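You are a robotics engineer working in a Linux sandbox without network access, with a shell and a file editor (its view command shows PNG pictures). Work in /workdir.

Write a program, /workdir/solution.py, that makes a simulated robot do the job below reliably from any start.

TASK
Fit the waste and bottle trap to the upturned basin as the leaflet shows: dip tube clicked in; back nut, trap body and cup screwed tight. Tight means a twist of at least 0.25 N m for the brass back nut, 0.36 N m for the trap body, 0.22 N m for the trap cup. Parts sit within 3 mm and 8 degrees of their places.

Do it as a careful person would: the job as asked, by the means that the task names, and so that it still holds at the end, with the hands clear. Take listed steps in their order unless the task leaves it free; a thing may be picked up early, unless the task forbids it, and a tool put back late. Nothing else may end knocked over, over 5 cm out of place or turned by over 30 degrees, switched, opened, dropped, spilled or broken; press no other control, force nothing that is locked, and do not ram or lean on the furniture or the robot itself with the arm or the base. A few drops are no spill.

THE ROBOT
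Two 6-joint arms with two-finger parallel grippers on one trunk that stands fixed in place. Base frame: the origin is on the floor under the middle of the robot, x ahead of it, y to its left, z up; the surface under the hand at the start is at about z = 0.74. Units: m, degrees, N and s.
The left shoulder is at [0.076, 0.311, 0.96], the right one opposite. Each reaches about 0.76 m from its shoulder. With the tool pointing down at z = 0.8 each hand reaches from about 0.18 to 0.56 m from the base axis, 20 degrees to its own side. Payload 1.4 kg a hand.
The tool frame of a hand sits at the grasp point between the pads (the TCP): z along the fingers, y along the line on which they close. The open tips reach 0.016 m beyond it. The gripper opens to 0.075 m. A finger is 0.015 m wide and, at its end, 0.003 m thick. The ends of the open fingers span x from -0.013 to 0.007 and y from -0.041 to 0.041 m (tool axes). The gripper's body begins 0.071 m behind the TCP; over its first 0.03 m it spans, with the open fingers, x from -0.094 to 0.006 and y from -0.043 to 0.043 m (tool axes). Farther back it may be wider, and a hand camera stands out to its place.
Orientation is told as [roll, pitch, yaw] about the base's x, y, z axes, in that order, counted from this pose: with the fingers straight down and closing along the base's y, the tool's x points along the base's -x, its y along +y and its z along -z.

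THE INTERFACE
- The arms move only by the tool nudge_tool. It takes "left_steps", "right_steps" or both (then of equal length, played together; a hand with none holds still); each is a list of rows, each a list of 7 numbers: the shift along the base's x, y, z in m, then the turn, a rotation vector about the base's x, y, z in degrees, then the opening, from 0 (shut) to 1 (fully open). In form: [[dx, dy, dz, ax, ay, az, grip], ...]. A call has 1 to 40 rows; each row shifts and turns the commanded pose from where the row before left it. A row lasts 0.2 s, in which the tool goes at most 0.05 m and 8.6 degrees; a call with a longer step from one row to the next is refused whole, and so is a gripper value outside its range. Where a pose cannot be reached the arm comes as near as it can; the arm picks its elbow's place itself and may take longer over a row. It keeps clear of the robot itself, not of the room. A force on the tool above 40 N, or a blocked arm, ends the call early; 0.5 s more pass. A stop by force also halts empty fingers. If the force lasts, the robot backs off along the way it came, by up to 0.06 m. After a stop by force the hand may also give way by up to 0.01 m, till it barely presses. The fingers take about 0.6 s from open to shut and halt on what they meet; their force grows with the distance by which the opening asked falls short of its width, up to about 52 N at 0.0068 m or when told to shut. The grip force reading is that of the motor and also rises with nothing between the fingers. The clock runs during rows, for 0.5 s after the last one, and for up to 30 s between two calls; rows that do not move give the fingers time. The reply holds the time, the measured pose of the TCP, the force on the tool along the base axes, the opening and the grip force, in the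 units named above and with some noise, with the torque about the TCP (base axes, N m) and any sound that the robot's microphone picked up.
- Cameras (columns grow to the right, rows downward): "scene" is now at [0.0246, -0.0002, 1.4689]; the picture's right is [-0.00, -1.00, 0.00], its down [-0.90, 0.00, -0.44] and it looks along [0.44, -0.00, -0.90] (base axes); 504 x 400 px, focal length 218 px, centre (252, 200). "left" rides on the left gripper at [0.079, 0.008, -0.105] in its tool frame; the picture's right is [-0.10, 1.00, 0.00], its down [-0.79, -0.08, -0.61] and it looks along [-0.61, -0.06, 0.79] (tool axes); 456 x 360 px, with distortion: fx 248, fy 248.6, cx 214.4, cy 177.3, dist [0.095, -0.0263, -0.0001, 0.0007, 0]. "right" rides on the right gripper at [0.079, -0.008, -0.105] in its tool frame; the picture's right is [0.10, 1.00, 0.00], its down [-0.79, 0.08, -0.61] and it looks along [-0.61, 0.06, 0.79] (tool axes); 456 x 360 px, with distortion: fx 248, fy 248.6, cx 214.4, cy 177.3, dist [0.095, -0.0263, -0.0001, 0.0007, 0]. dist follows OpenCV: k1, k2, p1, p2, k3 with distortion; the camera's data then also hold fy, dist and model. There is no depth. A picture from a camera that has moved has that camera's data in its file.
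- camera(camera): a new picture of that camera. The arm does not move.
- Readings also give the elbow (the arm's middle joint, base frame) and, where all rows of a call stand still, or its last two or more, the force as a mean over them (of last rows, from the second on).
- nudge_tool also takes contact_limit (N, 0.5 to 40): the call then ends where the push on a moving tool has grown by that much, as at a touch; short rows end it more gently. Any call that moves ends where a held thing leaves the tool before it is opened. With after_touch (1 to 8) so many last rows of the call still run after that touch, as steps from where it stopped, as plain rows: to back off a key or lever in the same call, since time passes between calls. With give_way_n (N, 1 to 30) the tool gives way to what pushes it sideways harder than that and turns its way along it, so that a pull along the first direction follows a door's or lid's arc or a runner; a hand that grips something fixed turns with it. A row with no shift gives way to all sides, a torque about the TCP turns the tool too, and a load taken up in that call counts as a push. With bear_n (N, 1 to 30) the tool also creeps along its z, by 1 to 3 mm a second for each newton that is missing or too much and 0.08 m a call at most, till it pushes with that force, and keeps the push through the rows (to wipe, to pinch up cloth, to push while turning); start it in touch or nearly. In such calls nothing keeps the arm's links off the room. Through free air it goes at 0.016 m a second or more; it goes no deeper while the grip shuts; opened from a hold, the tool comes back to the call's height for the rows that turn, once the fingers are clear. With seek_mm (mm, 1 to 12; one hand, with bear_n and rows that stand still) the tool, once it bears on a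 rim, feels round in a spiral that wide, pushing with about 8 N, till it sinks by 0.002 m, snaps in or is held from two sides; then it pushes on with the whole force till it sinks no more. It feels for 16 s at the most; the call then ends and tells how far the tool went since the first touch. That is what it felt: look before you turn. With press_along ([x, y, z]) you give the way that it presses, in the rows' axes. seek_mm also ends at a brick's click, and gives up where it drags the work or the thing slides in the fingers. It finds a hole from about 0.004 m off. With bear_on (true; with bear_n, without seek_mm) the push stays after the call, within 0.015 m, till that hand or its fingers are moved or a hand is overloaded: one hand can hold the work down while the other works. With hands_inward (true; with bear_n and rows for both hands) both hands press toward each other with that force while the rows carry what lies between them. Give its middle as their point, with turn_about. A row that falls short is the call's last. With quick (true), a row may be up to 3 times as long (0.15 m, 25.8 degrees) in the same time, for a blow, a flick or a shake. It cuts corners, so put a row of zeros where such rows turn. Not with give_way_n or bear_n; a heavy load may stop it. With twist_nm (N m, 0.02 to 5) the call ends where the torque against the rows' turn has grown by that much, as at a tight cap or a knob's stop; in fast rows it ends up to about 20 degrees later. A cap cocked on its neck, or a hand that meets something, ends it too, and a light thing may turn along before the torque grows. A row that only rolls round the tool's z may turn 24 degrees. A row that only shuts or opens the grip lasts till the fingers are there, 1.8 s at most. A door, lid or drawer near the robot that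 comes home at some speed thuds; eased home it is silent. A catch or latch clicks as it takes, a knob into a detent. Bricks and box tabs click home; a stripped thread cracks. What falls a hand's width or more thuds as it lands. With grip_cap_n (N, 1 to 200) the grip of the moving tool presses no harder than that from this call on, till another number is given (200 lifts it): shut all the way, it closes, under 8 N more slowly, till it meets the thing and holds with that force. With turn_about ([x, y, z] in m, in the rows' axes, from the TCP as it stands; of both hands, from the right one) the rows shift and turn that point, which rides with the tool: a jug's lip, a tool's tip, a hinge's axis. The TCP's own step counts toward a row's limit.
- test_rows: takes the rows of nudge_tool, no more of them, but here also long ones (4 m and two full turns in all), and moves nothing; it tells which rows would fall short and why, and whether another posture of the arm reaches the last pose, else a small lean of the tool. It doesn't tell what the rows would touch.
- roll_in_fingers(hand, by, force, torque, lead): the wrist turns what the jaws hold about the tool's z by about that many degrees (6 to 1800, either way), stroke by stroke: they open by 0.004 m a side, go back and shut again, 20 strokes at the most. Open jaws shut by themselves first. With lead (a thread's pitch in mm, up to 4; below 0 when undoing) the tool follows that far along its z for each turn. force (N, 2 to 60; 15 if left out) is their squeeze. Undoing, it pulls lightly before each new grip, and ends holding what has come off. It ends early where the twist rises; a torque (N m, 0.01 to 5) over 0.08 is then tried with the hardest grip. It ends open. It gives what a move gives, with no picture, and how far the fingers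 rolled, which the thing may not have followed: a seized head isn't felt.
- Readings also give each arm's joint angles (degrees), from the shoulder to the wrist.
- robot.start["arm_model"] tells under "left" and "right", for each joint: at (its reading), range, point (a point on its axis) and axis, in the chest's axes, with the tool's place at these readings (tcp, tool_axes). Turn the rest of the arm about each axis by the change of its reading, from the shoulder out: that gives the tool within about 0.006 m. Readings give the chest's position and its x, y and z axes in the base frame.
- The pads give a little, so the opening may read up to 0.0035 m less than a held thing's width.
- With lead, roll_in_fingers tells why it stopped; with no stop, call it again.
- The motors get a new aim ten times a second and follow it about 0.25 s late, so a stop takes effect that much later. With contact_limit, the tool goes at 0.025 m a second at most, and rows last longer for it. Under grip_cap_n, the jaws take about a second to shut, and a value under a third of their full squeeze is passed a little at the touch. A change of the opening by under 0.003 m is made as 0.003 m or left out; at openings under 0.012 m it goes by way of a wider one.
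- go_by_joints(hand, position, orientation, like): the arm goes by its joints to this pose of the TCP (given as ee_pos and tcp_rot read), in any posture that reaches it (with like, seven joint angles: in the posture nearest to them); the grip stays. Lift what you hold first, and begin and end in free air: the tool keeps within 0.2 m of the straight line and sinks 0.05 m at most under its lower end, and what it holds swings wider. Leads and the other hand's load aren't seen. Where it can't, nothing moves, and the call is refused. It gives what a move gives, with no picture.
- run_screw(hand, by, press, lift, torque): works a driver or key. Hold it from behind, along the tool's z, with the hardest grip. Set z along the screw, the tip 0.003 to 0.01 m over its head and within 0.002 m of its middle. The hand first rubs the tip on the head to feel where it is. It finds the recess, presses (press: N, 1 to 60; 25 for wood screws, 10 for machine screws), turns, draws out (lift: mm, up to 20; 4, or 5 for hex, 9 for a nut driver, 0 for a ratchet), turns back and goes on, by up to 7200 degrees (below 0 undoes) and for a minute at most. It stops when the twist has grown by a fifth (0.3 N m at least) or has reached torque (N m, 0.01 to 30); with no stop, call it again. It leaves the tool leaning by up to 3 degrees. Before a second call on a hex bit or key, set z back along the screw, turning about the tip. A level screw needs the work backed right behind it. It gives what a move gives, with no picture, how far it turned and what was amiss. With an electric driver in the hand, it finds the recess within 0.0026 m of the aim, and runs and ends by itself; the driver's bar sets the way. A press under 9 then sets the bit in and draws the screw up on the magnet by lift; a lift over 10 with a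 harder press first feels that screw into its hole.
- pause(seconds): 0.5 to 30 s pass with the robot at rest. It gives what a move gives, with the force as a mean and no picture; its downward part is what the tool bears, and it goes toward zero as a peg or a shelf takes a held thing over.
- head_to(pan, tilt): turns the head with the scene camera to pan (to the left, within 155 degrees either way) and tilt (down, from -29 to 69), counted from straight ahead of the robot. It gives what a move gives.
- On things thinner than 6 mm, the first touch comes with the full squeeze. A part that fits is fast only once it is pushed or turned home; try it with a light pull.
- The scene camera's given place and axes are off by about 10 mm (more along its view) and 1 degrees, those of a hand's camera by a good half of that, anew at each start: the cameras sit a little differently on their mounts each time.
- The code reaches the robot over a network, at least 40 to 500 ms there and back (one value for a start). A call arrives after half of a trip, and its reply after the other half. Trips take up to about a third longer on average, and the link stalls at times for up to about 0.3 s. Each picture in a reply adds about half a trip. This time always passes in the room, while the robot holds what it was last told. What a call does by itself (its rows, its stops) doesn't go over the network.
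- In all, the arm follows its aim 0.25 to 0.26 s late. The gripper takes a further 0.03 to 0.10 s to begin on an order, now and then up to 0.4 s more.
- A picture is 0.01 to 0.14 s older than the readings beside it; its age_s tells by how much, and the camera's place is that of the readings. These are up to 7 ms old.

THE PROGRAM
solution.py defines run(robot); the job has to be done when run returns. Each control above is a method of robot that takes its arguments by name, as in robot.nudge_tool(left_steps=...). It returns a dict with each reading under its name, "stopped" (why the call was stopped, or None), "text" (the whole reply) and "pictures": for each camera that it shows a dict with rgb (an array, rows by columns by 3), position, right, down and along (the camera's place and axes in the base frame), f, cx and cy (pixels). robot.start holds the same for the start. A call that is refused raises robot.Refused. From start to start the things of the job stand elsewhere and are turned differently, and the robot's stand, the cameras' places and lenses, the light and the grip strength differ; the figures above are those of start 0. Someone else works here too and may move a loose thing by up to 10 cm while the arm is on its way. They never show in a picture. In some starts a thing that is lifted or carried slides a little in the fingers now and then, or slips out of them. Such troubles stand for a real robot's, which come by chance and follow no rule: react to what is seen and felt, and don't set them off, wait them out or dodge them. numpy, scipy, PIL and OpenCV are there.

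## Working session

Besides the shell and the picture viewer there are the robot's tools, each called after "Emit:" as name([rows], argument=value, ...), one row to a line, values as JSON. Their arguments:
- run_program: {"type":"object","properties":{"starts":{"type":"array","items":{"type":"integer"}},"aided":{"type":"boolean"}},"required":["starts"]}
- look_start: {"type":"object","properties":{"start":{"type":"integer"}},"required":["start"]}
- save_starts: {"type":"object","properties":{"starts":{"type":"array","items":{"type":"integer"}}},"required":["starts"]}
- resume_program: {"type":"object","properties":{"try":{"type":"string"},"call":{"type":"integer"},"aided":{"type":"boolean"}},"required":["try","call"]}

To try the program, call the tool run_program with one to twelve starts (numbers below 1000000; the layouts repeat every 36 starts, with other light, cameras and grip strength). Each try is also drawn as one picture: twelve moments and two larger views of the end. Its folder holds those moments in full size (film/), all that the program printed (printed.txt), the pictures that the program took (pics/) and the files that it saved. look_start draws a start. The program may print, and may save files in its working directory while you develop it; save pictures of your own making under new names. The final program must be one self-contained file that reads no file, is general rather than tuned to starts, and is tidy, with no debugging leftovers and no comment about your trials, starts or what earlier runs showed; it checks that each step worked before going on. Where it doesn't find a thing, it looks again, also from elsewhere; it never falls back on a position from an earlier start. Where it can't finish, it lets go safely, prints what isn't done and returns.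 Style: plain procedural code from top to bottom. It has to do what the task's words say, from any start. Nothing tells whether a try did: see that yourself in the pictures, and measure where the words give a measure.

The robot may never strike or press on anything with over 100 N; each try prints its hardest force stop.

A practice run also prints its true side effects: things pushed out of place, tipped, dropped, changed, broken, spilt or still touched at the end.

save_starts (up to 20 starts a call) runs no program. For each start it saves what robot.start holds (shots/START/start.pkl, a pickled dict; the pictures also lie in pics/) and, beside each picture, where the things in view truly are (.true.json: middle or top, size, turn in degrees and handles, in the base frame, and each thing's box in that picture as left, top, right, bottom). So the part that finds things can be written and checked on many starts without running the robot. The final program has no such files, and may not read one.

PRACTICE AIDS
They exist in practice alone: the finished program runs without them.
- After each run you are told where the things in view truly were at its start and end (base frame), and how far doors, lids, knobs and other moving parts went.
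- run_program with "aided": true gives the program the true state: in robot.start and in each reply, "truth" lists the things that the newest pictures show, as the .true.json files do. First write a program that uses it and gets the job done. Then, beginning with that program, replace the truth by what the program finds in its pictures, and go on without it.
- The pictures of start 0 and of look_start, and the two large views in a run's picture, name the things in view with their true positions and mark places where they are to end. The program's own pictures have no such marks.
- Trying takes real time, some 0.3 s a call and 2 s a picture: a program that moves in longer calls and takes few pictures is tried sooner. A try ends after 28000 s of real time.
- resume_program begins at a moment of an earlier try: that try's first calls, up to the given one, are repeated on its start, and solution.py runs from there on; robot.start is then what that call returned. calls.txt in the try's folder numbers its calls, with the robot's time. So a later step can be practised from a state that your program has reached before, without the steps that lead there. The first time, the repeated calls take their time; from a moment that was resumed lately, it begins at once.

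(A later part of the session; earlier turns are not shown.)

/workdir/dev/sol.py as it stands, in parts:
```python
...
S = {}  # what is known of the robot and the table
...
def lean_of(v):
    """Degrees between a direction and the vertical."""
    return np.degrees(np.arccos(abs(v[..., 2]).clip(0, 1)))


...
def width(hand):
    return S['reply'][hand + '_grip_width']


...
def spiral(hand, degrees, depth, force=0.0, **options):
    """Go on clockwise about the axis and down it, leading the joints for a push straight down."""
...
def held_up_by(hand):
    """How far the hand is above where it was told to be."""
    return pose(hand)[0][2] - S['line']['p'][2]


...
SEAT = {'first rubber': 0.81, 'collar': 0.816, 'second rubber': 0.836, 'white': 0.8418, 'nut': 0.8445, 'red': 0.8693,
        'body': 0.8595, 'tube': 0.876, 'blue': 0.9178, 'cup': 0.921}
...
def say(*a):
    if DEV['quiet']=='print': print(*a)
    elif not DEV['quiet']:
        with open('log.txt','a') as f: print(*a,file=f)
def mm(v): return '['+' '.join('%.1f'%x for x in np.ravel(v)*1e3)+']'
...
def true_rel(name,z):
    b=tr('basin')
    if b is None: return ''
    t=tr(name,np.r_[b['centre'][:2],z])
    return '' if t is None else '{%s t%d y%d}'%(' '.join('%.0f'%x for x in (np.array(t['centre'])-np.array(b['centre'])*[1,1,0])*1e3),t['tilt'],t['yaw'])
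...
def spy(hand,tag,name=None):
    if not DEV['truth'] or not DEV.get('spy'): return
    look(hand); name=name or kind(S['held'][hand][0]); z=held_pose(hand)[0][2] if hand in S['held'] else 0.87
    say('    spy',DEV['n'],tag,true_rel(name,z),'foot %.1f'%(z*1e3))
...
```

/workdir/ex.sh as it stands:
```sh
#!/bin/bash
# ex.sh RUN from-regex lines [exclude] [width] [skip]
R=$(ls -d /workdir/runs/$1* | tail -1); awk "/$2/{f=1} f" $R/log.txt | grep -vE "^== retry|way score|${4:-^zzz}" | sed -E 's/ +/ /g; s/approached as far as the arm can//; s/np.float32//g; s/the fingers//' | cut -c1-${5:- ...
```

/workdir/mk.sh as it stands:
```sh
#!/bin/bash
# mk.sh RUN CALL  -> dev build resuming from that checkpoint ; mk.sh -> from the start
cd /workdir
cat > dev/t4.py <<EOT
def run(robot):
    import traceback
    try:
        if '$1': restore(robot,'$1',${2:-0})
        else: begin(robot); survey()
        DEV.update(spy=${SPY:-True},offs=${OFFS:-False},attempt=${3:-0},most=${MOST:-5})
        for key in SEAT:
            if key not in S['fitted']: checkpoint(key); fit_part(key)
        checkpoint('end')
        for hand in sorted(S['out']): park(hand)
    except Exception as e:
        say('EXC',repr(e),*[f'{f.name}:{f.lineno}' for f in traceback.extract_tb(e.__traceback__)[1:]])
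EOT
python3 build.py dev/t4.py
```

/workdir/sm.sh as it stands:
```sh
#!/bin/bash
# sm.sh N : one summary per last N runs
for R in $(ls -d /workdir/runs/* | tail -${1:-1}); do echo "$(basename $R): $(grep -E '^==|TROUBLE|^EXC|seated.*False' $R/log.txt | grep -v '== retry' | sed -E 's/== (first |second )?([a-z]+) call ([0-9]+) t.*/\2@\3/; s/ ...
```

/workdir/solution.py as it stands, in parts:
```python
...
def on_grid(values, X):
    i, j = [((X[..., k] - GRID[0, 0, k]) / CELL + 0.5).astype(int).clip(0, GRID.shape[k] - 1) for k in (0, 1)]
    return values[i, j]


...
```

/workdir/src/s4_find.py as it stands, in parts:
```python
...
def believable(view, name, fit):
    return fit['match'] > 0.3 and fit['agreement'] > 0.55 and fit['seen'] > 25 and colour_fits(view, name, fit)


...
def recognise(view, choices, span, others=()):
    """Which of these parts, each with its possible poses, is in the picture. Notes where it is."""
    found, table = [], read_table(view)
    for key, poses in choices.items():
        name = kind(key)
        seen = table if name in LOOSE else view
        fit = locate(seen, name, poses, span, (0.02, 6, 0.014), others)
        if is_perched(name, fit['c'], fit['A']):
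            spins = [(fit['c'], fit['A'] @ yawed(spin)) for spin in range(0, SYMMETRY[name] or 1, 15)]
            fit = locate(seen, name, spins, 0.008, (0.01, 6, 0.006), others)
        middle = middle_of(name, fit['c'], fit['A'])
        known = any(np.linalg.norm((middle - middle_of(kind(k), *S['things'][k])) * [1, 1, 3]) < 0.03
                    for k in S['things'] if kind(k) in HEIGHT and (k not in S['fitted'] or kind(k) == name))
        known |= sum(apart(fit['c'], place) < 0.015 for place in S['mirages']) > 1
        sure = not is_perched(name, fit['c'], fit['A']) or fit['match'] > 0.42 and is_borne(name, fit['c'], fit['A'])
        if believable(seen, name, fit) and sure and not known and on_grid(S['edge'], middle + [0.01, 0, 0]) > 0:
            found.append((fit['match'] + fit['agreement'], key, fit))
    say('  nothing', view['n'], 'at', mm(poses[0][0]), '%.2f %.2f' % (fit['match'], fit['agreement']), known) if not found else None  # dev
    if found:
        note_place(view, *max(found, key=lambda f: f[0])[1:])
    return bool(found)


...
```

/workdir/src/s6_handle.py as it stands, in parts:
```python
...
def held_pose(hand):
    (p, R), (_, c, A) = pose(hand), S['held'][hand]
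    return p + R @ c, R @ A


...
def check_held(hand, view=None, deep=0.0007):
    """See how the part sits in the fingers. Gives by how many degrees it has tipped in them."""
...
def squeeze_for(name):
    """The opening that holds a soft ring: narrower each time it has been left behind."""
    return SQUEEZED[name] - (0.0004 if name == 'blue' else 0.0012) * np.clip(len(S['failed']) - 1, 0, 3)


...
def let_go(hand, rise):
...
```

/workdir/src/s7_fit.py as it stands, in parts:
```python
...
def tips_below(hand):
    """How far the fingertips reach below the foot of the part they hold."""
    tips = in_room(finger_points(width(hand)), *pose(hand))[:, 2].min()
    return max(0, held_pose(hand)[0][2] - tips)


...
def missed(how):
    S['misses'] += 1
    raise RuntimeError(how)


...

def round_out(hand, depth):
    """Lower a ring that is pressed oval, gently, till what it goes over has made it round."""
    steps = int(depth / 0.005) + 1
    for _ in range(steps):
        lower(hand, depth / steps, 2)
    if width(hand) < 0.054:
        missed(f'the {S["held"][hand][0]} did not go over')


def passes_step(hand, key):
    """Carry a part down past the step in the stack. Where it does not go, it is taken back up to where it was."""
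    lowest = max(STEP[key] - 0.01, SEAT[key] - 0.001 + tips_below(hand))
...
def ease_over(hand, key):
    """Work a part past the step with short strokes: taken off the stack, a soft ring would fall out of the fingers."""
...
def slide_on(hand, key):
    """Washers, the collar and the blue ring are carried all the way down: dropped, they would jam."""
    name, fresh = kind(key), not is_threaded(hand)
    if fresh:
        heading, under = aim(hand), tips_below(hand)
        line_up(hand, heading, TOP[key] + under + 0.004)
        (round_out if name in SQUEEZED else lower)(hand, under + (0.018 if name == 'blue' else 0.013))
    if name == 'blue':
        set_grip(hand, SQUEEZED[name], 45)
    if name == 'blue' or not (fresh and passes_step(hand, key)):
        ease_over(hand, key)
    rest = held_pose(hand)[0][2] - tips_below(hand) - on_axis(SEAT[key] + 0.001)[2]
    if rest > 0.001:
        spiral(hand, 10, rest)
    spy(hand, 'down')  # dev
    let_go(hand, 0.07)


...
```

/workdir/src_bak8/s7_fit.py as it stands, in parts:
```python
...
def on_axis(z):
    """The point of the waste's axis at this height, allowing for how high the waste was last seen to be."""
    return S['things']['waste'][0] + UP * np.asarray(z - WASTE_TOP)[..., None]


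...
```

```bash
cd /workdir; python3 - <<'E'
import sys; sys.path.insert(0,'dev'); from ed import *
sub('s6_handle.py',"(0.0004 if name == 'blue'","(0.0007 if name == 'blue'")
cut('s7_fit.py','round_out','''def round_out(hand, depth):
    """Lower a ring that is pressed oval, gently, till what it goes over has made it round."""
    steps = int(depth / 0.005) + 1
    for _ in range(steps):
        spiral(hand, 2, depth / steps)
        if held_up_by(hand) > 0.0035:
            say('    lowered, held up %.1f w %.1f' % (held_up_by(hand) * 1e3, width(hand) * 1e3))  # dev
            break
    if width(hand) < 0.054:
        missed(f'the {S["held"][hand][0]} did not go over')
''')
sub('s7_fit.py','''    if name == 'blue' or not (fresh and passes_step(hand, key)):
        ease_over(hand, key)
    rest = held_pose(hand)[0][2] - tips_below(hand) - on_axis(SEAT[key] + 0.001)[2]
    if rest > 0.001:
        spiral(hand, 10, rest)
    spy(hand, 'down')  # dev
    let_go(hand, 0.07)
''','''    past = name != 'blue' and fresh and passes_step(hand, key)
    for tries_left in (2, 1, 0):
        if not past:
            ease_over(hand, key)
        rest = max(0, held_pose(hand)[0][2] - tips_below(hand) - on_axis(SEAT[key] + 0.001)[2])
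        spiral(hand, 10, rest)
        say('    down')  # dev
        check_held(hand)
        c, A = held_pose(hand)
        past = c[2] < on_axis(SEAT[key] + 0.011)[2] and lean_of(A[:, 2]) < 7
        if past or not tries_left:
            return let_go(hand, 0.07)
        say('    jammed', mm(c - on_axis(SEAT[key])), '%.1f' % lean_of(A[:, 2]), true_rel(name, c[2]))  # dev
        spiral(hand, -10, -rest - 0.005)
''')
E
./ex.sh 081_start16 '== body' 200 'waste|stack|viewpoint|nothing' 110 | awk '/== tube/{exit} {print}' | head -32;  ./ex.sh 081_start10 '== body' 200 'waste|stack|viewpoint' 110 | head -16
```

```text
== body call 427 t1132 10:01 cpu 48
 plan body right cost 10/4 tilt 46 hd -73 -> [500.0 -440.0] up
 NOT seen 90 body 0.11 0.74 None {off 428 -298 0 y98/90}
 find again body [665.5 -477.0 769.4]
 seen 91 body 0.40 0.76 raw z 759.5 lean 89.0 [669.6 -423.2 759.5] {off 420 -314 0 y98/-91}
 plan body right cost 38/5 tilt -28 hd 100 -> [530.7 -422.2] lying
 NOT seen 92 body 0.18 0.72 None {off 420 -314 0 y98/-91}
 find again body [657.2 -420.8 769.4] [665.5 -477.0 769.4]
 seen 99 body 0.30 0.83 raw z 803.5 lean 86.1 [622.6 -418.6 803.5] {off 431 -323 0 y98/-90}
 plan body right cost 43/6 tilt 46 hd -79 -> [509.2 -405.7] lying
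 NOT seen 100 body 0.12 0.81 None {off 431 -323 0 y98/-90}
 find again body [668.4 -430.5 769.4] [657.2 -420.8 769.4] [665.5 -477.0 769.4]
 seen 124 body 0.55 0.95 raw z 767.1 lean 89.4 [217.4 -168.8 767.1] {off -1 -7 0 y98/8}
 plan body right cost 24/18 tilt -32 hd -32 -> [480.0 -440.0] up
 seen 125 body 0.76 0.92 raw z 768.4 lean 90.0 [217.8 -168.2 768.4] {off -0 -7 0 y98/7}
 seen 126 body 0.74 0.89 raw z 770.3 lean 89.6 [217.7 -168.0 770.3] {off 0 -6 0 y98/7}
 OFF [-4.2 -2.3 2.6] [ 0.2 0.5 -0.4 -1.4 0.4 0.1]
 TROUBLE the hand does not get down to the body
 seated red 127 True 0.65 [-0.5 0.0 0.0] lean 3.9 {0 0 870 t0 y164} 
 plan body right cost 30/24 tilt -32 hd -33 -> [480.0 -440.0] up
 seen 128 body 0.72 0.91 raw z 769.1 lean 89.6 [217.2 -170.4 769.1] {off 1 -8 0 y100/9}
 seen 129 body 0.74 0.88 raw z 769.6 lean 89.6 [217.1 -169.0 769.6] {off 1 -6 0 y100/9}
 OFF [-4.0 -2.2 3.2] [ 0.1 0.6 -0.4 -1.4 0.4 0.2]
 TROUBLE the hand does not get down to the body
 seated red 130 True 0.62 [-0.2 -0.9 0.2] lean 3.4 {-1 1 870 t0 y164} 
 plan body right cost 36/30 tilt -32 hd -30 -> [480.0 -440.0] up
 seen 131 body 0.74 0.91 raw z 768.7 lean 89.8 [217.0 -171.4 768.7] {off 1 -8 0 y102/11}
 seen 132 body 0.74 0.87 raw z 769.6 lean 89.6 [217.0 -170.2 769.6] {off 1 -7 0 y102/11}
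 OFF [-4.2 -2.5 2.7] [ 0.1 0.6 -0.4 -1.4 0.5 0.1]
 TROUBLE the hand does not get down to the body
 seated red 133 True 0.62 [0.0 -1.2 0.3] lean 3.2 {-1 1 870 t0 y164} 
 plan body left cost 25/16 tilt 32 hd -97 -> [320.0 180.0] up
== body call 450 t1432 10:04 cpu 135
 plan body right cost 8/5 tilt 38 hd 21 -> [360.0 -280.0] up
 seen 105 body 0.74 0.96 raw z 765.8 lean 88.8 [383.5 -266.1 765.8] {off -3 3 0 y-65/-154}
 seen 106 body 0.69 0.97 raw z 765.8 lean 88.5 [383.8 -269.2 765.8] {off -3 0 0 y-65/-154}
 held 107 0.58 [-1.6 0.2 1.5] tip 1.3 w 50.9 
 held 108 0.58 [-0.1 -0.0 -0.2] tip 0.3 w 50.9 
 plan body right cost 0/0 tilt 15 hd 2
 seen 109 body 0.68 0.97 raw z 736.8 lean 1.0 [365.4 -283.5 739.1] {off -5 1 -1 y165/165}
 NOT seen 110 body 0.07 0.17 None {off 71 10 -1 y171/165}
 TROUBLE the body is no longer under the hand
 seated red 111 True 0.55 [0.3 -1.9 0.8] lean 2.6 {-1 0 870 t0 y-27} 
 plan body right cost 0/0 tilt 15 hd 3
 NOT seen 112 body 0.04 0.41 None {off 71 10 -1 y171/165}
 find again body [365.4 -283.5 739.1] [358.1 -282.3 782.5] [383.4 -269.9 769.4]
 nothing 113 at [365.4 -283.5 740.0] 0.26 0.80 False
 seen 115 body 0.57 1.00 raw z 739.8 lean 3.9 [288.8 -287.0 740.0] {off -6 4 -1 y171/174}
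```

```bash
cd /workdir; python3 - <<'E'
import sys; sys.path.insert(0,'dev'); from ed import *
sub('s4_find.py',"""        if believable(seen, name, fit) and sure and not known and on_grid(S['edge'], middle + [0.01, 0, 0]) > 0:""","""        sure &= on_grid(S['edge'], middle + [0.01, 0, 0]) > 0 and (fit['match'] > 0.55 or on_grid(S['clutter'][1][0], middle) > 0.02)
        if believable(seen, name, fit) and sure and not known:""")
E
SPY=False MOST=7 ./mk.sh; python3 -c "import ast;ast.parse(open('solution.py').read())"
```

```text
(no output)
```

Emit:
run_program(starts=[18,21,22,23,24,25,26,27,29,30,31,32], aided=true)

```text
start 18: the program ran to its end; ended at 2180 s after 835 calls; force stops 0; side effects: none; picture: runs/082_start18/film.png
truly, at the start (base frame, m): upturned steel basin middle [0.474, 0.059, 0.806], turned -91.0 degrees; thick rubber washer middle [0.379, 0.472, 0.757], turned -94.0 degrees; grey overflow collar middle [0.383, -0.242, 0.75], turned -178.0 degrees; thick rubber washer middle [0.366, 0.292, 0.757], turned -94.0 degrees; white plastic washer middle [0.373, 0.382, 0.755], turned -94.0 degrees; small red washer middle [0.461, 0.326, 0.755], turned -94.0 degrees; blue sealing ring middle [0.468, 0.425, 0.756], turned -94.0 degrees; brass back nut middle [0.405, -0.427, 0.745], turned -65.0 degrees; trap body middle [0.516, -0.131, 0.766], turned 85.0 degrees; grey dip tube middle [0.651, -0.192, 0.756], turned 172.0 degrees; trap cup middle [0.571, -0.383, 0.764], turned -141.0 degrees; blue taped plastic pipe middle [0.418, -0.565, 0.792], turned -90.0 degrees; red taped copper pipe middle [0.418, -0.615, 0.792], turned -90.0 degrees; long copper pipe middle [0.482, -0.565, 0.804], turned -90.0 degrees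; long plastic pipe middle [0.482, -0.615, 0.804], turned -90.0 degrees; grey blanking plug middle [0.418, -0.665, 0.769], turned -90.0 degrees
truly, at the end (base frame, m): upturned steel basin middle [0.473, 0.06, 0.806], turned -92.0 degrees; grey overflow collar middle [0.464, 0.054, 0.826], turned -151.0 degrees; blue sealing ring middle [0.473, 0.06, 0.92], turned 153.0 degrees; brass back nut middle [0.473, 0.06, 0.85], turned 14.0 degrees; trap body middle [0.461, 0.066, 0.895], turned 154.0 degrees; trap cup middle [0.473, 0.06, 0.945], turned -90.0 degrees; blue taped plastic pipe middle [0.418, -0.565, 0.792], turned -90.0 degrees; red taped copper pipe middle [0.418, -0.615, 0.792], turned -90.0 degrees; long copper pipe middle [0.482, -0.565, 0.804], turned -90.0 degrees; grey blanking plug middle [0.418, -0.665, 0.769], turned -90.0 degrees; washer board middle [0.418, 0.378, 0.747], turned -94.0 degrees; long plastic pipe middle [0.482, -0.615, 0.804], turned -90.0 degrees; pipe stand middle [0.45, -0.64, 0.753], turned -90.0 degrees; red taped plastic pipe middle [0.482, -0.665, 0.786], turned -90.0 degrees

start 21: the program ran to its end; ended at 1827 s after 567 calls; force stops 0; side effects: none; picture: runs/082_start21/film.png
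truly, at the start (base frame, m): upturned steel basin middle [0.48, 0.09, 0.806], turned -90.0 degrees; thick rubber washer middle [0.39, 0.529, 0.757], turned -109.0 degrees; grey overflow collar middle [0.286, 0.205, 0.75], turned 29.0 degrees; thick rubber washer middle [0.331, 0.358, 0.757], turned -109.0 degrees; white plastic washer middle [0.36, 0.443, 0.755], turned -109.0 degrees; small red washer middle [0.431, 0.366, 0.755], turned -109.0 degrees; blue sealing ring middle [0.464, 0.461, 0.756], turned -109.0 degrees; brass back nut middle [0.321, -0.317, 0.745], turned -107.0 degrees; trap body middle [0.738, -0.055, 0.766], turned 67.0 degrees; grey dip tube middle [0.501, -0.374, 0.756], turned 74.0 degrees; trap cup middle [0.641, -0.2, 0.764], turned 163.0 degrees; blue taped plastic pipe middle [0.418, -0.515, 0.792], turned -90.0 degrees; red taped copper pipe middle [0.418, -0.565, 0.792], turned -90.0 degrees; washer board middle [0.404, 0.428, 0.747], turned -109.0 degrees; long plastic pipe middle [0.482, -0.565, 0.804], turned -90.0 degrees; grey blanking plug middle [0.418, -0.615, 0.769], turned -90.0 degrees
truly, at the end (base frame, m): upturned steel basin middle [0.478, 0.089, 0.806], turned -92.0 degrees; grey overflow collar middle [0.477, 0.101, 0.826], turned 93.0 degrees; small red washer middle [0.479, 0.089, 0.87], turned 176.0 degrees; brass back nut middle [0.478, 0.089, 0.85], turned 20.0 degrees; trap body middle [0.312, -0.088, 0.766], turned -146.0 degrees; grey dip tube middle [0.501, -0.374, 0.756], turned 74.0 degrees; trap cup middle [0.641, -0.2, 0.764], turned 163.0 degrees; blue taped plastic pipe middle [0.418, -0.515, 0.792], turned -90.0 degrees; red taped copper pipe middle [0.418, -0.565, 0.792], turned -90.0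 degrees; grey blanking plug middle [0.418, -0.615, 0.769], turned -90.0 degrees; long copper pipe middle [0.482, -0.515, 0.804], turned -90.0 degrees; long plastic pipe middle [0.482, -0.565, 0.804], turned -90.0 degrees; pipe stand middle [0.45, -0.59, 0.753], turned -90.0 degrees; red taped plastic pipe middle [0.482, -0.615, 0.786], turned -90.0 degrees

start 22: the program ran to its end; ended at 1901 s after 741 calls; force stops 0; side effects: none; picture: runs/082_start22/film.png
truly, at the start (base frame, m): upturned steel basin middle [0.355, 0.149, 0.806], turned -85.0 degrees; thick rubber washer middle [0.294, 0.542, 0.757], turned -85.0 degrees; grey overflow collar middle [0.434, -0.111, 0.75], turned 18.0 degrees; thick rubber washer middle [0.309, 0.362, 0.757], turned -85.0 degrees; white plastic washer middle [0.302, 0.452, 0.755], turned -85.0 degrees; small red washer middle [0.398, 0.41, 0.755], turned -85.0 degrees; blue sealing ring middle [0.389, 0.509, 0.756], turned -85.0 degrees; brass back nut middle [0.256, -0.305, 0.745], turned 40.0 degrees; trap body middle [0.578, -0.056, 0.766], turned 0.0 degrees; grey dip tube middle [0.371, -0.301, 0.756], turned -44.0 degrees; trap cup middle [0.686, -0.18, 0.764], turned -152.0 degrees; blue taped plastic pipe middle [0.368, -0.465, 0.792], turned -90.0 degrees; long copper pipe middle [0.432, -0.465, 0.804], turned -90.0 degrees; red taped copper pipe middle [0.368, -0.515, 0.792], turned -90.0 degrees; long plastic pipe middle [0.432, -0.515, 0.804], turned -90.0 degrees; grey blanking plug middle [0.368, -0.565, 0.769], turned -90.0 degrees
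truly, at the end (base frame, m): upturned steel basin middle [0.353, 0.148, 0.806], turned -86.0 degrees; thick rubber washer middle [0.353, 0.148, 0.839], turned 165.0 degrees; grey overflow collar middle [0.365, 0.148, 0.826], turned 4.0 degrees; thick rubber washer middle [0.354, 0.148, 0.813], turned 163.0 degrees; white plastic washer middle [0.353, 0.149, 0.843], turned 173.0 degrees; blue sealing ring middle [0.521, 0.337, 0.742], turned -93.0 degrees; brass back nut middle [0.353, 0.148, 0.85], turned 27.0 degrees; trap body middle [0.367, 0.145, 0.895], turned -12.0 degrees; grey dip tube middle [0.353, 0.148, 0.916], turned 4.0 degrees; trap cup middle [0.686, -0.18, 0.764], turned -152.0 degrees; washer board middle [0.384, 0.317, 0.784], turned -173.0 degrees

start 23: the program ran to its end; ended at 1077 s after 353 calls; force stops 0; side effects: none; picture: runs/082_start23/film.png
truly, at the start (base frame, m): upturned steel basin middle [0.522, 0.018, 0.806], turned -91.0 degrees; thick rubber washer middle [0.447, 0.464, 0.757], turned -85.0 degrees; grey overflow collar middle [0.723, -0.104, 0.75], turned -154.0 degrees; thick rubber washer middle [0.463, 0.285, 0.757], turned -85.0 degrees; white plastic washer middle [0.455, 0.375, 0.755], turned -85.0 degrees; small red washer middle [0.551, 0.333, 0.755], turned -85.0 degrees; blue sealing ring middle [0.542, 0.433, 0.756], turned -85.0 degrees; brass back nut middle [0.497, -0.434, 0.745], turned -41.0 degrees; trap body middle [0.323, 0.091, 0.766], turned 101.0 degrees; grey dip tube middle [0.409, -0.206, 0.756], turned -155.0 degrees; trap cup middle [0.764, -0.282, 0.764], turned -58.0 degrees; blue taped plastic pipe middle [0.468, -0.565, 0.792], turned -90.0 degrees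; red taped copper pipe middle [0.468, -0.615, 0.792], turned -90.0 degrees; long copper pipe middle [0.532, -0.565, 0.804], turned -90.0 degrees; grey blanking plug middle [0.468, -0.665, 0.769], turned -90.0 degrees; washer board middle [0.501, 0.379, 0.747], turned -85.0 degrees
truly, at the end (base frame, m): upturned steel basin middle [0.536, 0.012, 0.806], turned -91.0 degrees; thick rubber washer middle [0.448, 0.467, 0.757], turned -85.0 degrees; grey overflow collar middle [0.723, -0.104, 0.75], turned -154.0 degrees; thick rubber washer middle [0.535, -0.024, 0.838], turned -112.0 degrees; white plastic washer middle [0.455, 0.378, 0.755], turned -85.0 degrees; small red washer middle [0.551, 0.336, 0.755], turned -85.0 degrees; blue sealing ring middle [0.543, 0.435, 0.756], turned -85.0 degrees; brass back nut middle [0.497, -0.434, 0.745], turned -41.0 degrees; trap body middle [0.323, 0.091, 0.766], turned 101.0 degrees; grey dip tube middle [0.409, -0.206, 0.756], turned -155.0 degrees; trap cup middle [0.764, -0.282, 0.764], turned -58.0 degrees; washer board middle [0.501, 0.382, 0.747], turned -85.0 degrees; trap leaflet middle [0.807, 0.267, 0.873], turned -90.0 degrees; blue taped plastic pipe middle [0.468, -0.565, 0.792], turned -90.0 degrees; red taped copper pipe middle [0.468, -0.615, 0.792], turned -90.0 degrees

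start 24: the program ran to its end; ended at 2366 s after 856 calls; force stops 0; side effects: none; picture: runs/082_start24/film.png
truly, at the start (base frame, m): upturned steel basin middle [0.41, 0.03, 0.806], turned 12.0 degrees; thick rubber washer middle [0.453, 0.467, 0.757], turned -120.0 degrees; grey overflow collar middle [0.517, -0.472, 0.75], turned -1.0 degrees; thick rubber washer middle [0.365, 0.31, 0.757], turned -120.0 degrees; white plastic washer middle [0.409, 0.389, 0.755], turned -120.0 degrees; blue sealing ring middle [0.514, 0.387, 0.756], turned -120.0 degrees; brass back nut middle [0.58, -0.346, 0.745], turned 165.0 degrees; trap body middle [0.675, -0.031, 0.766], turned 101.0 degrees; grey dip tube middle [0.441, -0.33, 0.756], turned 56.0 degrees; trap cup middle [0.632, -0.219, 0.764], turned -120.0 degrees; blue taped plastic pipe middle [0.418, -0.565, 0.792], turned -90.0 degrees; red taped copper pipe middle [0.418, -0.615, 0.792], turned -90.0 degrees; long copper pipe middle [0.482, -0.565, 0.804], turned -90.0 degrees; grey blanking plug middle [0.418, -0.665, 0.769], turned -90.0 degrees; pipe stand middle [0.45, -0.64, 0.753], turned -90.0 degrees; washer board middle [0.449, 0.366, 0.747], turned -120.0 degrees
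truly, at the end (base frame, m): upturned steel basin middle [0.402, 0.023, 0.806], turned 11.0 degrees; grey overflow collar middle [0.41, 0.03, 0.826], turned 47.0 degrees; blue sealing ring middle [0.402, 0.023, 0.92], turned 152.0 degrees; brass back nut middle [0.402, 0.023, 0.85], turned -165.0 degrees; trap body middle [0.411, 0.012, 0.895], turned -47.0 degrees; trap cup middle [0.402, 0.023, 0.945], turned -112.0 degrees; blue taped plastic pipe middle [0.418, -0.565, 0.792], turned -90.0 degrees; red taped copper pipe middle [0.418, -0.615, 0.792], turned -90.0 degrees; grey blanking plug middle [0.418, -0.665, 0.769], turned -90.0 degrees; long copper pipe middle [0.482, -0.565, 0.804], turned -90.0 degrees; long plastic pipe middle [0.482, -0.615, 0.804], turned -90.0 degrees; washer board middle [0.448, 0.366, 0.747], turned -120.0 degrees; pipe stand middle [0.45, -0.64, 0.753], turned -90.0 degrees; red taped plastic pipe middle [0.482, -0.665, 0.786], turned -90.0 degrees

start 25: the program ran to its end; ended at 1924 s after 733 calls; force stops 0; side effects: none; picture: runs/082_start25/film.png
truly, at the start (base frame, m): upturned steel basin middle [0.42, 0.088, 0.806], turned -94.0 degrees; thick rubber washer middle [0.31, 0.488, 0.757], turned -90.0 degrees; grey overflow collar middle [0.463, -0.135, 0.75], turned 156.0 degrees; thick rubber washer middle [0.31, 0.308, 0.757], turned -90.0 degrees; white plastic washer middle [0.31, 0.398, 0.755], turned -90.0 degrees; small red washer middle [0.402, 0.348, 0.755], turned -90.0 degrees; blue sealing ring middle [0.402, 0.448, 0.756], turned -90.0 degrees; brass back nut middle [0.442, -0.303, 0.745], turned -18.0 degrees; trap body middle [0.268, -0.35, 0.766], turned 164.0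 degrees; grey dip tube middle [0.306, -0.151, 0.756], turned -63.0 degrees; trap cup middle [0.658, -0.173, 0.764], turned 170.0 degrees; washer board middle [0.356, 0.398, 0.747], turned -90.0 degrees
truly, at the end (base frame, m): upturned steel basin middle [0.414, 0.087, 0.806], turned -94.0 degrees; grey overflow collar middle [0.404, 0.086, 0.826], turned -175.0 degrees; blue sealing ring middle [0.415, 0.087, 0.92], turned 157.0 degrees; brass back nut middle [0.414, 0.087, 0.85], turned 81.0 degrees; trap body middle [0.427, 0.093, 0.895], turned 25.0 degrees; trap cup middle [0.414, 0.087, 0.945], turned -152.0 degrees; blue taped plastic pipe middle [0.368, -0.515, 0.792], turned -90.0 degrees; red taped copper pipe middle [0.368, -0.565, 0.792], turned -90.0 degrees; grey blanking plug middle [0.368, -0.615, 0.769], turned -90.0 degrees; long copper pipe middle [0.432, -0.515, 0.804], turned -90.0 degrees; long plastic pipe middle [0.432, -0.565, 0.804], turned -90.0 degrees; washer board middle [0.356, 0.398, 0.747], turned -90.0 degrees; pipe stand middle [0.4, -0.59, 0.753], turned -90.0 degrees; red taped plastic pipe middle [0.432, -0.615, 0.786], turned -90.0 degrees

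start 26: the program ran to its end; ended at 2303 s after 863 calls; force stops 0; side effects: none; picture: runs/082_start26/film.png
truly, at the start (base frame, m): upturned steel basin middle [0.469, 0.024, 0.806], turned 105.0 degrees; thick rubber washer middle [0.451, 0.474, 0.757], turned -84.0 degrees; grey overflow collar middle [0.377, -0.223, 0.75], turned 101.0 degrees; thick rubber washer middle [0.47, 0.295, 0.757], turned -84.0 degrees; white plastic washer middle [0.46, 0.384, 0.755], turned -84.0 degrees; small red washer middle [0.557, 0.344, 0.755], turned -84.0 degrees; blue sealing ring middle [0.547, 0.443, 0.756], turned -84.0 degrees; brass back nut middle [0.381, -0.423, 0.745], turned -58.0 degrees; trap body middle [0.488, -0.272, 0.766], turned -118.0 degrees; grey dip tube middle [0.717, -0.234, 0.756], turned 53.0 degrees; trap cup middle [0.603, -0.373, 0.764], turned -90.0 degrees; blue taped plastic pipe middle [0.468, -0.565, 0.792], turned -90.0 degrees; long copper pipe middle [0.532, -0.565, 0.804], turned -90.0 degrees; long plastic pipe middle [0.532, -0.615, 0.804], turned -90.0 degrees; grey blanking plug middle [0.468, -0.665, 0.769], turned -90.0 degrees; pipe stand middle [0.5, -0.64, 0.753], turned -90.0 degrees
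truly, at the end (base frame, m): upturned steel basin middle [0.466, 0.022, 0.806], turned 105.0 degrees; grey overflow collar middle [0.456, 0.029, 0.826], turned 147.0 degrees; blue sealing ring middle [0.466, 0.022, 0.92], turned 151.0 degrees; brass back nut middle [0.466, 0.022, 0.85], turned -48.0 degrees; trap body middle [0.479, 0.028, 0.895], turned 24.0 degrees; trap cup middle [0.466, 0.022, 0.945], turned -76.0 degrees; blue taped plastic pipe middle [0.468, -0.565, 0.792], turned -90.0 degrees; red taped copper pipe middle [0.468, -0.615, 0.792], turned -90.0 degrees; grey blanking plug middle [0.468, -0.665, 0.769], turned -90.0 degrees; long copper pipe middle [0.532, -0.565, 0.804], turned -90.0 degrees

start 27: the program ran to its end; ended at 2663 s after 994 calls; force stops 0; side effects: none; picture: runs/082_start27/film.png
truly, at the start (base frame, m): upturned steel basin middle [0.486, 0.032, 0.806], turned -18.0 degrees; thick rubber washer middle [0.369, 0.461, 0.757], turned -96.0 degrees; grey overflow collar middle [0.348, -0.212, 0.75], turned 174.0 degrees; thick rubber washer middle [0.35, 0.282, 0.757], turned -96.0 degrees; white plastic washer middle [0.359, 0.372, 0.755], turned -96.0 degrees; small red washer middle [0.445, 0.312, 0.755], turned -96.0 degrees; blue sealing ring middle [0.456, 0.412, 0.756], turned -96.0 degrees; brass back nut middle [0.349, -0.389, 0.745], turned -37.0 degrees; trap body middle [0.491, -0.367, 0.766], turned 37.0 degrees; grey dip tube middle [0.537, -0.185, 0.756], turned -113.0 degrees; trap cup middle [0.714, -0.222, 0.764], turned -173.0 degrees; washer board middle [0.405, 0.367, 0.747], turned -96.0 degrees
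truly, at the end (base frame, m): upturned steel basin middle [0.485, 0.037, 0.806], turned -23.0 degrees; thick rubber washer middle [0.485, 0.037, 0.839], turned 154.0 degrees; grey overflow collar middle [0.474, 0.037, 0.826], turned -179.0 degrees; thick rubber washer middle [0.485, 0.037, 0.813], turned 163.0 degrees; white plastic washer middle [0.485, 0.037, 0.843], turned 165.0 degrees; blue sealing ring middle [0.485, 0.037, 0.92], turned 160.0 degrees; brass back nut middle [0.485, 0.037, 0.85], turned 64.0 degrees; trap body middle [0.497, 0.044, 0.895], turned 30.0 degrees; grey dip tube middle [0.485, 0.037, 0.916], turned -33.0 degrees; trap cup middle [0.788, -0.263, 0.764], turned -172.0 degrees; pipe set leaflet middle [0.789, -0.62, 0.873], turned -90.0 degrees; long copper pipe middle [0.532, -0.565, 0.804], turned -90.0 degrees; pipe stand middle [0.5, -0.64, 0.753], turned -90.0 degrees; washer board middle [0.404, 0.367, 0.747], turned -97.0 degrees

start 29: the program ran to its end; ended at 2450 s after 842 calls; force stops 0; side effects: none; picture: runs/082_start29/film.png
truly, at the start (base frame, m): upturned steel basin middle [0.421, 0.038, 0.806], turned -87.0 degrees; thick rubber washer middle [0.338, 0.435, 0.757], turned -101.0 degrees; grey overflow collar middle [0.259, -0.227, 0.75], turned -128.0 degrees; thick rubber washer middle [0.303, 0.258, 0.757], turned -101.0 degrees; white plastic washer middle [0.321, 0.346, 0.755], turned -101.0 degrees; small red washer middle [0.401, 0.279, 0.755], turned -101.0 degrees; blue sealing ring middle [0.421, 0.378, 0.756], turned -101.0 degrees; brass back nut middle [0.375, -0.228, 0.745], turned 127.0 degrees; trap body middle [0.527, -0.171, 0.766], turned -167.0 degrees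; grey dip tube middle [0.479, -0.288, 0.756], turned -80.0 degrees; trap cup middle [0.304, -0.431, 0.764], turned 28.0 degrees; washer board middle [0.366, 0.337, 0.747], turned -101.0 degrees; trap leaflet middle [0.721, 0.199, 0.873], turned -86.0 degrees
truly, at the end (base frame, m): upturned steel basin middle [0.413, 0.038, 0.806], turned -90.0 degrees; thick rubber washer middle [0.413, 0.039, 0.839], turned 146.0 degrees; grey overflow collar middle [0.41, 0.028, 0.826], turned -107.0 degrees; thick rubber washer middle [0.413, 0.039, 0.813], turned 150.0 degrees; white plastic washer middle [0.412, 0.038, 0.843], turned 164.0 degrees; blue sealing ring middle [0.413, 0.038, 0.92], turned 61.0 degrees; brass back nut middle [0.413, 0.038, 0.85], turned 136.0 degrees; trap body middle [0.417, 0.052, 0.895], turned 75.0 degrees; trap cup middle [0.413, 0.038, 0.946], turned -43.0 degrees; blue taped plastic pipe middle [0.368, -0.565, 0.792], turned -90.0 degrees; red taped copper pipe middle [0.368, -0.615, 0.792], turned -90.0 degrees; long copper pipe middle [0.432, -0.565, 0.804], turned -90.0 degrees; washer board middle [0.366, 0.337, 0.747], turned -101.0 degrees; long plastic pipe middle [0.432, -0.615, 0.804], turned -90.0 degrees; grey blanking plug middle [0.368, -0.665, 0.769], turned -90.0 degrees; pipe stand middle [0.4, -0.64, 0.753], turned -90.0 degrees

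start 30: the program ran to its end; ended at 2101 s after 813 calls; force stops 0; side effects: none; picture: runs/082_start30/film.png
truly, at the start (base frame, m): upturned steel basin middle [0.43, -0.06, 0.806], turned -90.0 degrees; thick rubber washer middle [0.337, 0.35, 0.757], turned -67.0 degrees; grey overflow collar middle [0.228, -0.095, 0.75], turned -180.0 degrees; thick rubber washer middle [0.408, 0.185, 0.757], turned -67.0 degrees; white plastic washer middle [0.372, 0.267, 0.755], turned -67.0 degrees; small red washer middle [0.476, 0.258, 0.755], turned -67.0 degrees; blue sealing ring middle [0.437, 0.349, 0.756], turned -67.0 degrees; brass back nut middle [0.65, -0.186, 0.745], turned -5.0 degrees; trap body middle [0.295, -0.439, 0.766], turned 36.0 degrees; grey dip tube middle [0.518, -0.371, 0.756], turned -103.0 degrees; trap cup middle [0.261, -0.299, 0.764], turned -110.0 degrees; washer board middle [0.415, 0.285, 0.747], turned -67.0 degrees
truly, at the end (base frame, m): upturned steel basin middle [0.425, -0.06, 0.806], turned -90.0 degrees; thick rubber washer middle [0.425, -0.059, 0.839], turned -65.0 degrees; grey overflow collar middle [0.43, -0.05, 0.826], turned 70.0 degrees; thick rubber washer middle [0.425, -0.06, 0.813], turned -73.0 degrees; white plastic washer middle [0.426, -0.061, 0.843], turned -86.0 degrees; blue sealing ring middle [0.426, -0.061, 0.92], turned -53.0 degrees; brass back nut middle [0.425, -0.06, 0.85], turned 6.0 degrees; trap body middle [0.429, -0.074, 0.895], turned -73.0 degrees; grey dip tube middle [0.425, -0.06, 0.916], turned 130.0 degrees; trap cup middle [0.425, -0.06, 0.945], turned -162.0 degrees; blue taped plastic pipe middle [0.368, -0.665, 0.792], turned -90.0 degrees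; red taped copper pipe middle [0.368, -0.715, 0.792], turned -90.0 degrees; long copper pipe middle [0.432, -0.665, 0.804], turned -90.0 degrees; thread tape spool middle [0.35, 0.72, 0.748], turned -90.0 degrees; long plastic pipe middle [0.432, -0.715, 0.804], turned -90.0 degrees; grey blanking plug middle [0.368, -0.765, 0.769], turned -90.0 degrees

start 31: the program ran to its end; ended at 1864 s after 626 calls; force stops 0; side effects: none; picture: runs/082_start31/film.png
truly, at the start (base frame, m): upturned steel basin middle [0.421, 0.083, 0.806], turned -92.0 degrees; thick rubber washer middle [0.361, 0.502, 0.757], turned -68.0 degrees; grey overflow collar middle [0.277, -0.355, 0.75], turned -9.0 degrees; thick rubber washer middle [0.428, 0.335, 0.757], turned -68.0 degrees; white plastic washer middle [0.395, 0.418, 0.755], turned -68.0 degrees; small red washer middle [0.499, 0.406, 0.755], turned -68.0 degrees; blue sealing ring middle [0.461, 0.499, 0.756], turned -68.0 degrees; brass back nut middle [0.654, -0.046, 0.745], turned -68.0 degrees; trap body middle [0.382, -0.285, 0.766], turned 81.0 degrees; grey dip tube middle [0.27, -0.236, 0.756], turned -107.0 degrees; trap cup middle [0.568, -0.185, 0.764], turned -47.0 degrees; washer board middle [0.437, 0.435, 0.747], turned -68.0 degrees; blue taped plastic pipe middle [0.368, -0.515, 0.792], turned -90.0 degrees
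truly, at the end (base frame, m): upturned steel basin middle [0.42, 0.083, 0.806], turned -93.0 degrees; thick rubber washer middle [0.419, 0.083, 0.839], turned 157.0 degrees; grey overflow collar middle [0.423, 0.094, 0.826], turned 71.0 degrees; thick rubber washer middle [0.419, 0.082, 0.813], turned -70.0 degrees; white plastic washer middle [0.419, 0.083, 0.843], turned -85.0 degrees; small red washer middle [0.419, 0.083, 0.87], turned -7.0 degrees; brass back nut middle [0.42, 0.083, 0.85], turned -41.0 degrees; trap body middle [0.203, 0.083, 0.776], turned -138.0 degrees; grey dip tube middle [0.27, -0.236, 0.756], turned -107.0 degrees; trap cup middle [0.517, -0.178, 0.764], turned -46.0 degrees; blue taped plastic pipe middle [0.368, -0.515, 0.792], turned -90.0 degrees; red taped copper pipe middle [0.368, -0.565, 0.792], turned -90.0 degrees; grey blanking plug middle [0.368, -0.615, 0.769], turned -90.0 degrees; long copper pipe middle [0.432, -0.515, 0.804], turned -90.0 degrees; long plastic pipe middle [0.432, -0.565, 0.804], turned -90.0 degrees; pipe stand middle [0.4, -0.59, 0.753], turned -90.0 degrees

start 32: the program ran to its end; ended at 2511 s after 907 calls; force stops 0; side effects: none; picture: runs/082_start32/film.png
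truly, at the start (base frame, m): upturned steel basin middle [0.384, 0.09, 0.806], turned -79.0 degrees; thick rubber washer middle [0.357, 0.53, 0.757], turned -100.0 degrees; grey overflow collar middle [0.254, -0.216, 0.75], turned -108.0 degrees; thick rubber washer middle [0.327, 0.353, 0.757], turned -100.0 degrees; white plastic washer middle [0.342, 0.442, 0.755], turned -100.0 degrees; small red washer middle [0.424, 0.377, 0.755], turned -100.0 degrees; blue sealing ring middle [0.441, 0.475, 0.756], turned -100.0 degrees; brass back nut middle [0.364, -0.141, 0.745], turned 148.0 degrees; trap body middle [0.491, -0.365, 0.766], turned -15.0 degrees; grey dip tube middle [0.397, -0.251, 0.756], turned -62.0 degrees; trap cup middle [0.582, -0.192, 0.764], turned 72.0 degrees; washer board middle [0.387, 0.434, 0.747], turned -100.0 degrees; trap leaflet middle [0.675, 0.343, 0.873], turned -96.0 degrees
truly, at the end (base frame, m): upturned steel basin middle [0.38, 0.093, 0.806], turned -81.0 degrees; thick rubber washer middle [0.379, 0.093, 0.839], turned 160.0 degrees; grey overflow collar middle [0.381, 0.082, 0.826], turned -81.0 degrees; thick rubber washer middle [0.379, 0.093, 0.813], turned 151.0 degrees; white plastic washer middle [0.379, 0.093, 0.843], turned 169.0 degrees; blue sealing ring middle [0.379, 0.093, 0.92], turned 61.0 degrees; brass back nut middle [0.38, 0.093, 0.85], turned 174.0 degrees; trap body middle [0.394, 0.091, 0.895], turned -9.0 degrees; trap cup middle [0.378, 0.083, 0.95], turned -80.0 degrees; blue taped plastic pipe middle [0.368, -0.515, 0.792], turned -90.0 degrees; red taped copper pipe middle [0.368, -0.565, 0.792], turned -90.0 degrees; grey blanking plug middle [0.368, -0.615, 0.769], turned -90.0 degrees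; long copper pipe middle [0.432, -0.515, 0.804], turned -90.0 degrees; long plastic pipe middle [0.432, -0.565, 0.804], turned -90.0 degrees; pipe stand middle [0.4, -0.59, 0.753], turned -90.0 degrees; red taped plastic pipe middle [0.432, -0.615, 0.786], turned -90.0 degrees
```

```bash
cd /workdir; sed -i 's/TROUBLE (the )?(.\*)\/<\\2>\//TROUBLE (the )?(.*)\/<\\2>\/; s\/ out of the fingers\/\//' sm.sh; ./sm.sh 12 460 | sed -E 's/(rubber|collar|white|nut|red|body|tube|blue|cup)@([0-9]+) /\1\2 /g; s/082_start//'
```

```text
18: rubber31 <first rubber did not go over> collar78 rubber127 white156 nut181 red364 body403 tube593 blue645 cup681 end@834 
21: rubber32 collar71 rubber97 white125 nut149 red320 body357 7x<body does not stay where it is seen> EXC InterruptedError('too many troubles') fit_part:2300 dev_stop:2397 
22: rubber31 collar61 rubber86 white114 <unseated> nut140 red304 <red slipped> 3x<unseated> <red slipped> body431 tube600 blue641 <blue was not found> EXC RuntimeError('the blue was not found') fit_part:2293 try_part:2271 take:1758 reach_over:1663 find_again:1806 
23: rubber233 <first rubber did not go over> <first rubber slipped> 3x<unseated> 2x<first rubber is out of reach> <first rubber slipped> 2x<first rubber is out of reach> EXC InterruptedError('too many troubles') fit_part:2300 dev_stop:2397 
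24: rubber31 collar61 rubber88 white121 nut147 red321 body358 tube547 <tube does not go down> blue670 cup706 <cup did not catch its thread> end@855 
25: rubber31 collar62 rubber95 white127 nut152 red315 body352 tube524 blue565 cup601 end@732 
26: rubber31 collar61 rubber87 <second rubber slipped> white140 nut166 <nut slipped> red370 body414 tube603 blue647 cup689 <cup did not catch its thread> end@862 
27: rubber31 <first rubber did not go over> collar89 rubber114 white147 nut177 red343 body386 <body slipped> tube618 blue666 cup701 2x<cup is out of reach> <cup does not stay where it is seen> <cup is out of reach> 3x<cup does not stay where it is seen> EXC InterruptedError('too many troubles') fit_part:2300 dev_stop:2397 
29: rubber31 collar62 rubber85 white112 nut138 red305 body343 <body did not catch its thread> tube524 blue566 cup602 7x<fingers keep missing the cup> EXC InterruptedError('too many troubles') fit_part:2300 dev_stop:2397 
30: rubber31 collar61 rubber94 white133 <white does not go down> nut182 red361 body406 tube577 blue621 cup659 end@812 
31: rubber38 collar67 <hand does not get down to the collar> rubber110 white139 nut164 red342 body380 2x<body did not catch its thread> 5x<fingers keep missing the body> EXC InterruptedError('too many troubles') fit_part:2300 dev_stop:2397 
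32: rubber31 collar59 rubber82 white112 nut140 red307 body345 tube526 blue572 cup625 <cup did not catch its thread> 6x<fingers keep missing the cup> EXC InterruptedError('too many troubles') fit_part:2300 dev_stop:2397 
```

```bash
cd /workdir; ./ex.sh 082_start29 '== cup' 40 'waste|stack|viewpoint|nothing' 100 | uniq -c | sed -E 's/^ +1 //' | head -30; echo; ./ex.sh 082_start32 '== cup' 40 'waste|viewpoint|nothing' 100 | head -34
```

```text
== cup call 602 t1700 10:41 cpu 60
 plan cup right cost 4/0 tilt 35 hd -27
 seen 124 cup 0.67 1.00 raw z 742.6 lean 0.9 [289.0 -440.4 740.9] {off -15 -9 1 y28/-59}
 seen 125 cup 0.73 0.96 raw z 742.0 lean 0.5 [288.8 -439.6 740.9] {off -15 -9 1 y28/-59}
 held 126 0.69 [-0.5 -0.2 -0.2] tip 0.9 w 59.3 
 held 127 0.56 [-0.1 0.0 -0.1] tip 0.5 w 59.3 
 truly {1 1 956 t3 y153}
 held 128 0.66 [1.0 0.1 -1.1] tip 1.9 w 59.3 
 held 129 0.51 [-0.9 0.9 -0.3] tip 2.0 w 59.5 
 pulled up 5.1 of 12.7
 screwing cup 4.7 left tilt 25 from 23 to -86
 sight 130 0.21 [-3.6 7.5 -4.5] z 929.5 {-1 11 950 t16 y75}
 sight 131 0.23 [-2.4 2.7 -1.3] z 929.5 {1 8 951 t13 y75}
 sight 133 0.17 [-4.4 4.5 -2.5] z 929.5 {2 6 950 t10 y75}
 sight 135 0.33 [-5.1 1.0 -5.2] z 929.5 {0 0 946 t0 y75}
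 sight 136 0.25 [-0.3 -0.1 -0.4] z 929.5 {0 0 946 t0 y75}
 sight 138 0.35 [-5.2 0.9 -5.1] z 929.5 {0 0 946 t0 y75}
 TROUBLE  keep missing the cup
 screwing cup 1.8 left tilt 25 from 28 to -91
 sight 139 0.44 [5.8 0.2 -3.3] z 929.5 {0 0 946 t0 y75}
 sight 140 0.30 [-0.4 -2.1 -1.1] z 929.5 {0 0 946 t0 y75}
 sight 141 0.29 [0.4 0.0 -0.0] z 928.7 {0 0 946 t0 y-43}
 sight 143 0.24 [-3.6 0.3 -3.5] z 928.7 {0 0 946 t0 y-43}
 sight 145 0.21 [-3.0 0.5 -3.0] z 928.7 {0 0 946 t0 y-43}
 sight 147 0.26 [-2.9 0.5 -2.9] z 928.7 {0 0 946 t0 y-43}
 sight 149 0.27 [-4.0 0.2 -3.4] z 928.7 {0 0 946 t0 y-43}
 TROUBLE  keep missing the cup
 screwing cup 2.7 left tilt 25 from 23 to -86
 sight 151 0.42 [-0.3 0.7 -7.6] z 928.7 {0 0 946 t0 y-43}
 sight 152 0.28 [-0.6 1.3 -0.5] z 928.7 {0 0 946 t0 y-43}

== cup call 625 t1608 10:41 cpu 59
 plan cup right cost 6/0 tilt 40 hd -0
 seen 131 cup 0.79 1.00 raw z 737.2 lean 1.1 [579.2 -184.0 739.2] {off -3 8 -1 y72/12}
 seen 132 cup 0.76 1.00 raw z 739.0 lean 0.6 [579.6 -182.1 739.7] {off -2 10 -0 y72/12}
 held 133 0.58 [-1.4 0.2 -1.0] tip 0.7 w 59.3 
 held 134 0.62 [1.7 -0.3 2.3] tip 2.0 w 59.0 
 stack 134 0.55 215 [0.3 3.0 0.6] raw [-0.8 2.2 2.4] lean 0.3
 truly {0 0 954 t0 y131}
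 held 135 0.62 [-0.2 0.0 0.3] tip 0.8 w 59.3 
 stack 135 0.32 90 [0.0 0.0 0.0] raw [-0.9 1.1 0.8] lean 0.6
 held 136 0.52 [-4.2 0.6 -4.0] tip 4.2 w 59.3 
 pulled up 8.7 of 11.0
 TROUBLE the cup did not catch its thread
 stack 137 0.64 267 [-0.6 -1.8 -0.0] raw [0.1 -2.7 1.2] lean 0.2
 seated blue 137 True 0.48 [0.9 -2.0 1.5] lean 1.5 {-1 0 920 t0 y157} 
 held 138 0.57 [2.3 -0.1 -3.2] tip 2.9 w 59.3 
 held 139 0.57 [0.0 0.2 -0.0] tip 0.6 w 59.3 
 stack 139 0.57 258 [1.5 -0.6 -0.6] raw [2.5 -1.2 0.8] lean 0.4
 truly {3 1 955 t1 y133}
 held 140 0.56 [0.2 -0.1 0.2] tip 0.5 w 59.3 
 stack 140 0.29 96 [0.0 0.0 0.0] raw [-3.8 1.6 0.8] lean 0.3
 OFF [-0.6 0.1 3.2] [-0.1 0.3 0.4 -0.9 -0.1 0. ]
 held 141 0.75 [8.1 -0.5 -3.5] tip 17.1 w 59.3 
 pulled up 2.2 of 12.6
 screwing cup 2.0 left tilt 15 from 32 to -87
 sight 142 0.31 [3.6 3.5 -2.7] z 929.5 {8 5 950 t16 y60}
 sight 143 0.29 [-1.4 -2.5 -2.5] z 929.5 {8 5 950 t16 y60}
 find stack again
 stack 144 0.34 303 [0.0 0.0 0.0] raw [-3.6 -7.5 -1.6] lean 0.8
 stack 145 0.39 300 [-3.5 -3.8 -0.9] raw [-0.9 -5.2 -4.6] lean 0.7
 sight 146 0.26 [0.5 0.6 0.0] z 929.5 {8 5 950 t16 y60}
 find stack again
 stack 147 0.35 302 [-1.2 -0.7 1.1] raw [-0.1 -2.6 -0.3] lean 0.7
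 sight 148 0.27 [-0.4 0.2 -0.6] z 929.5 {8 5 950 t16 y60}
```

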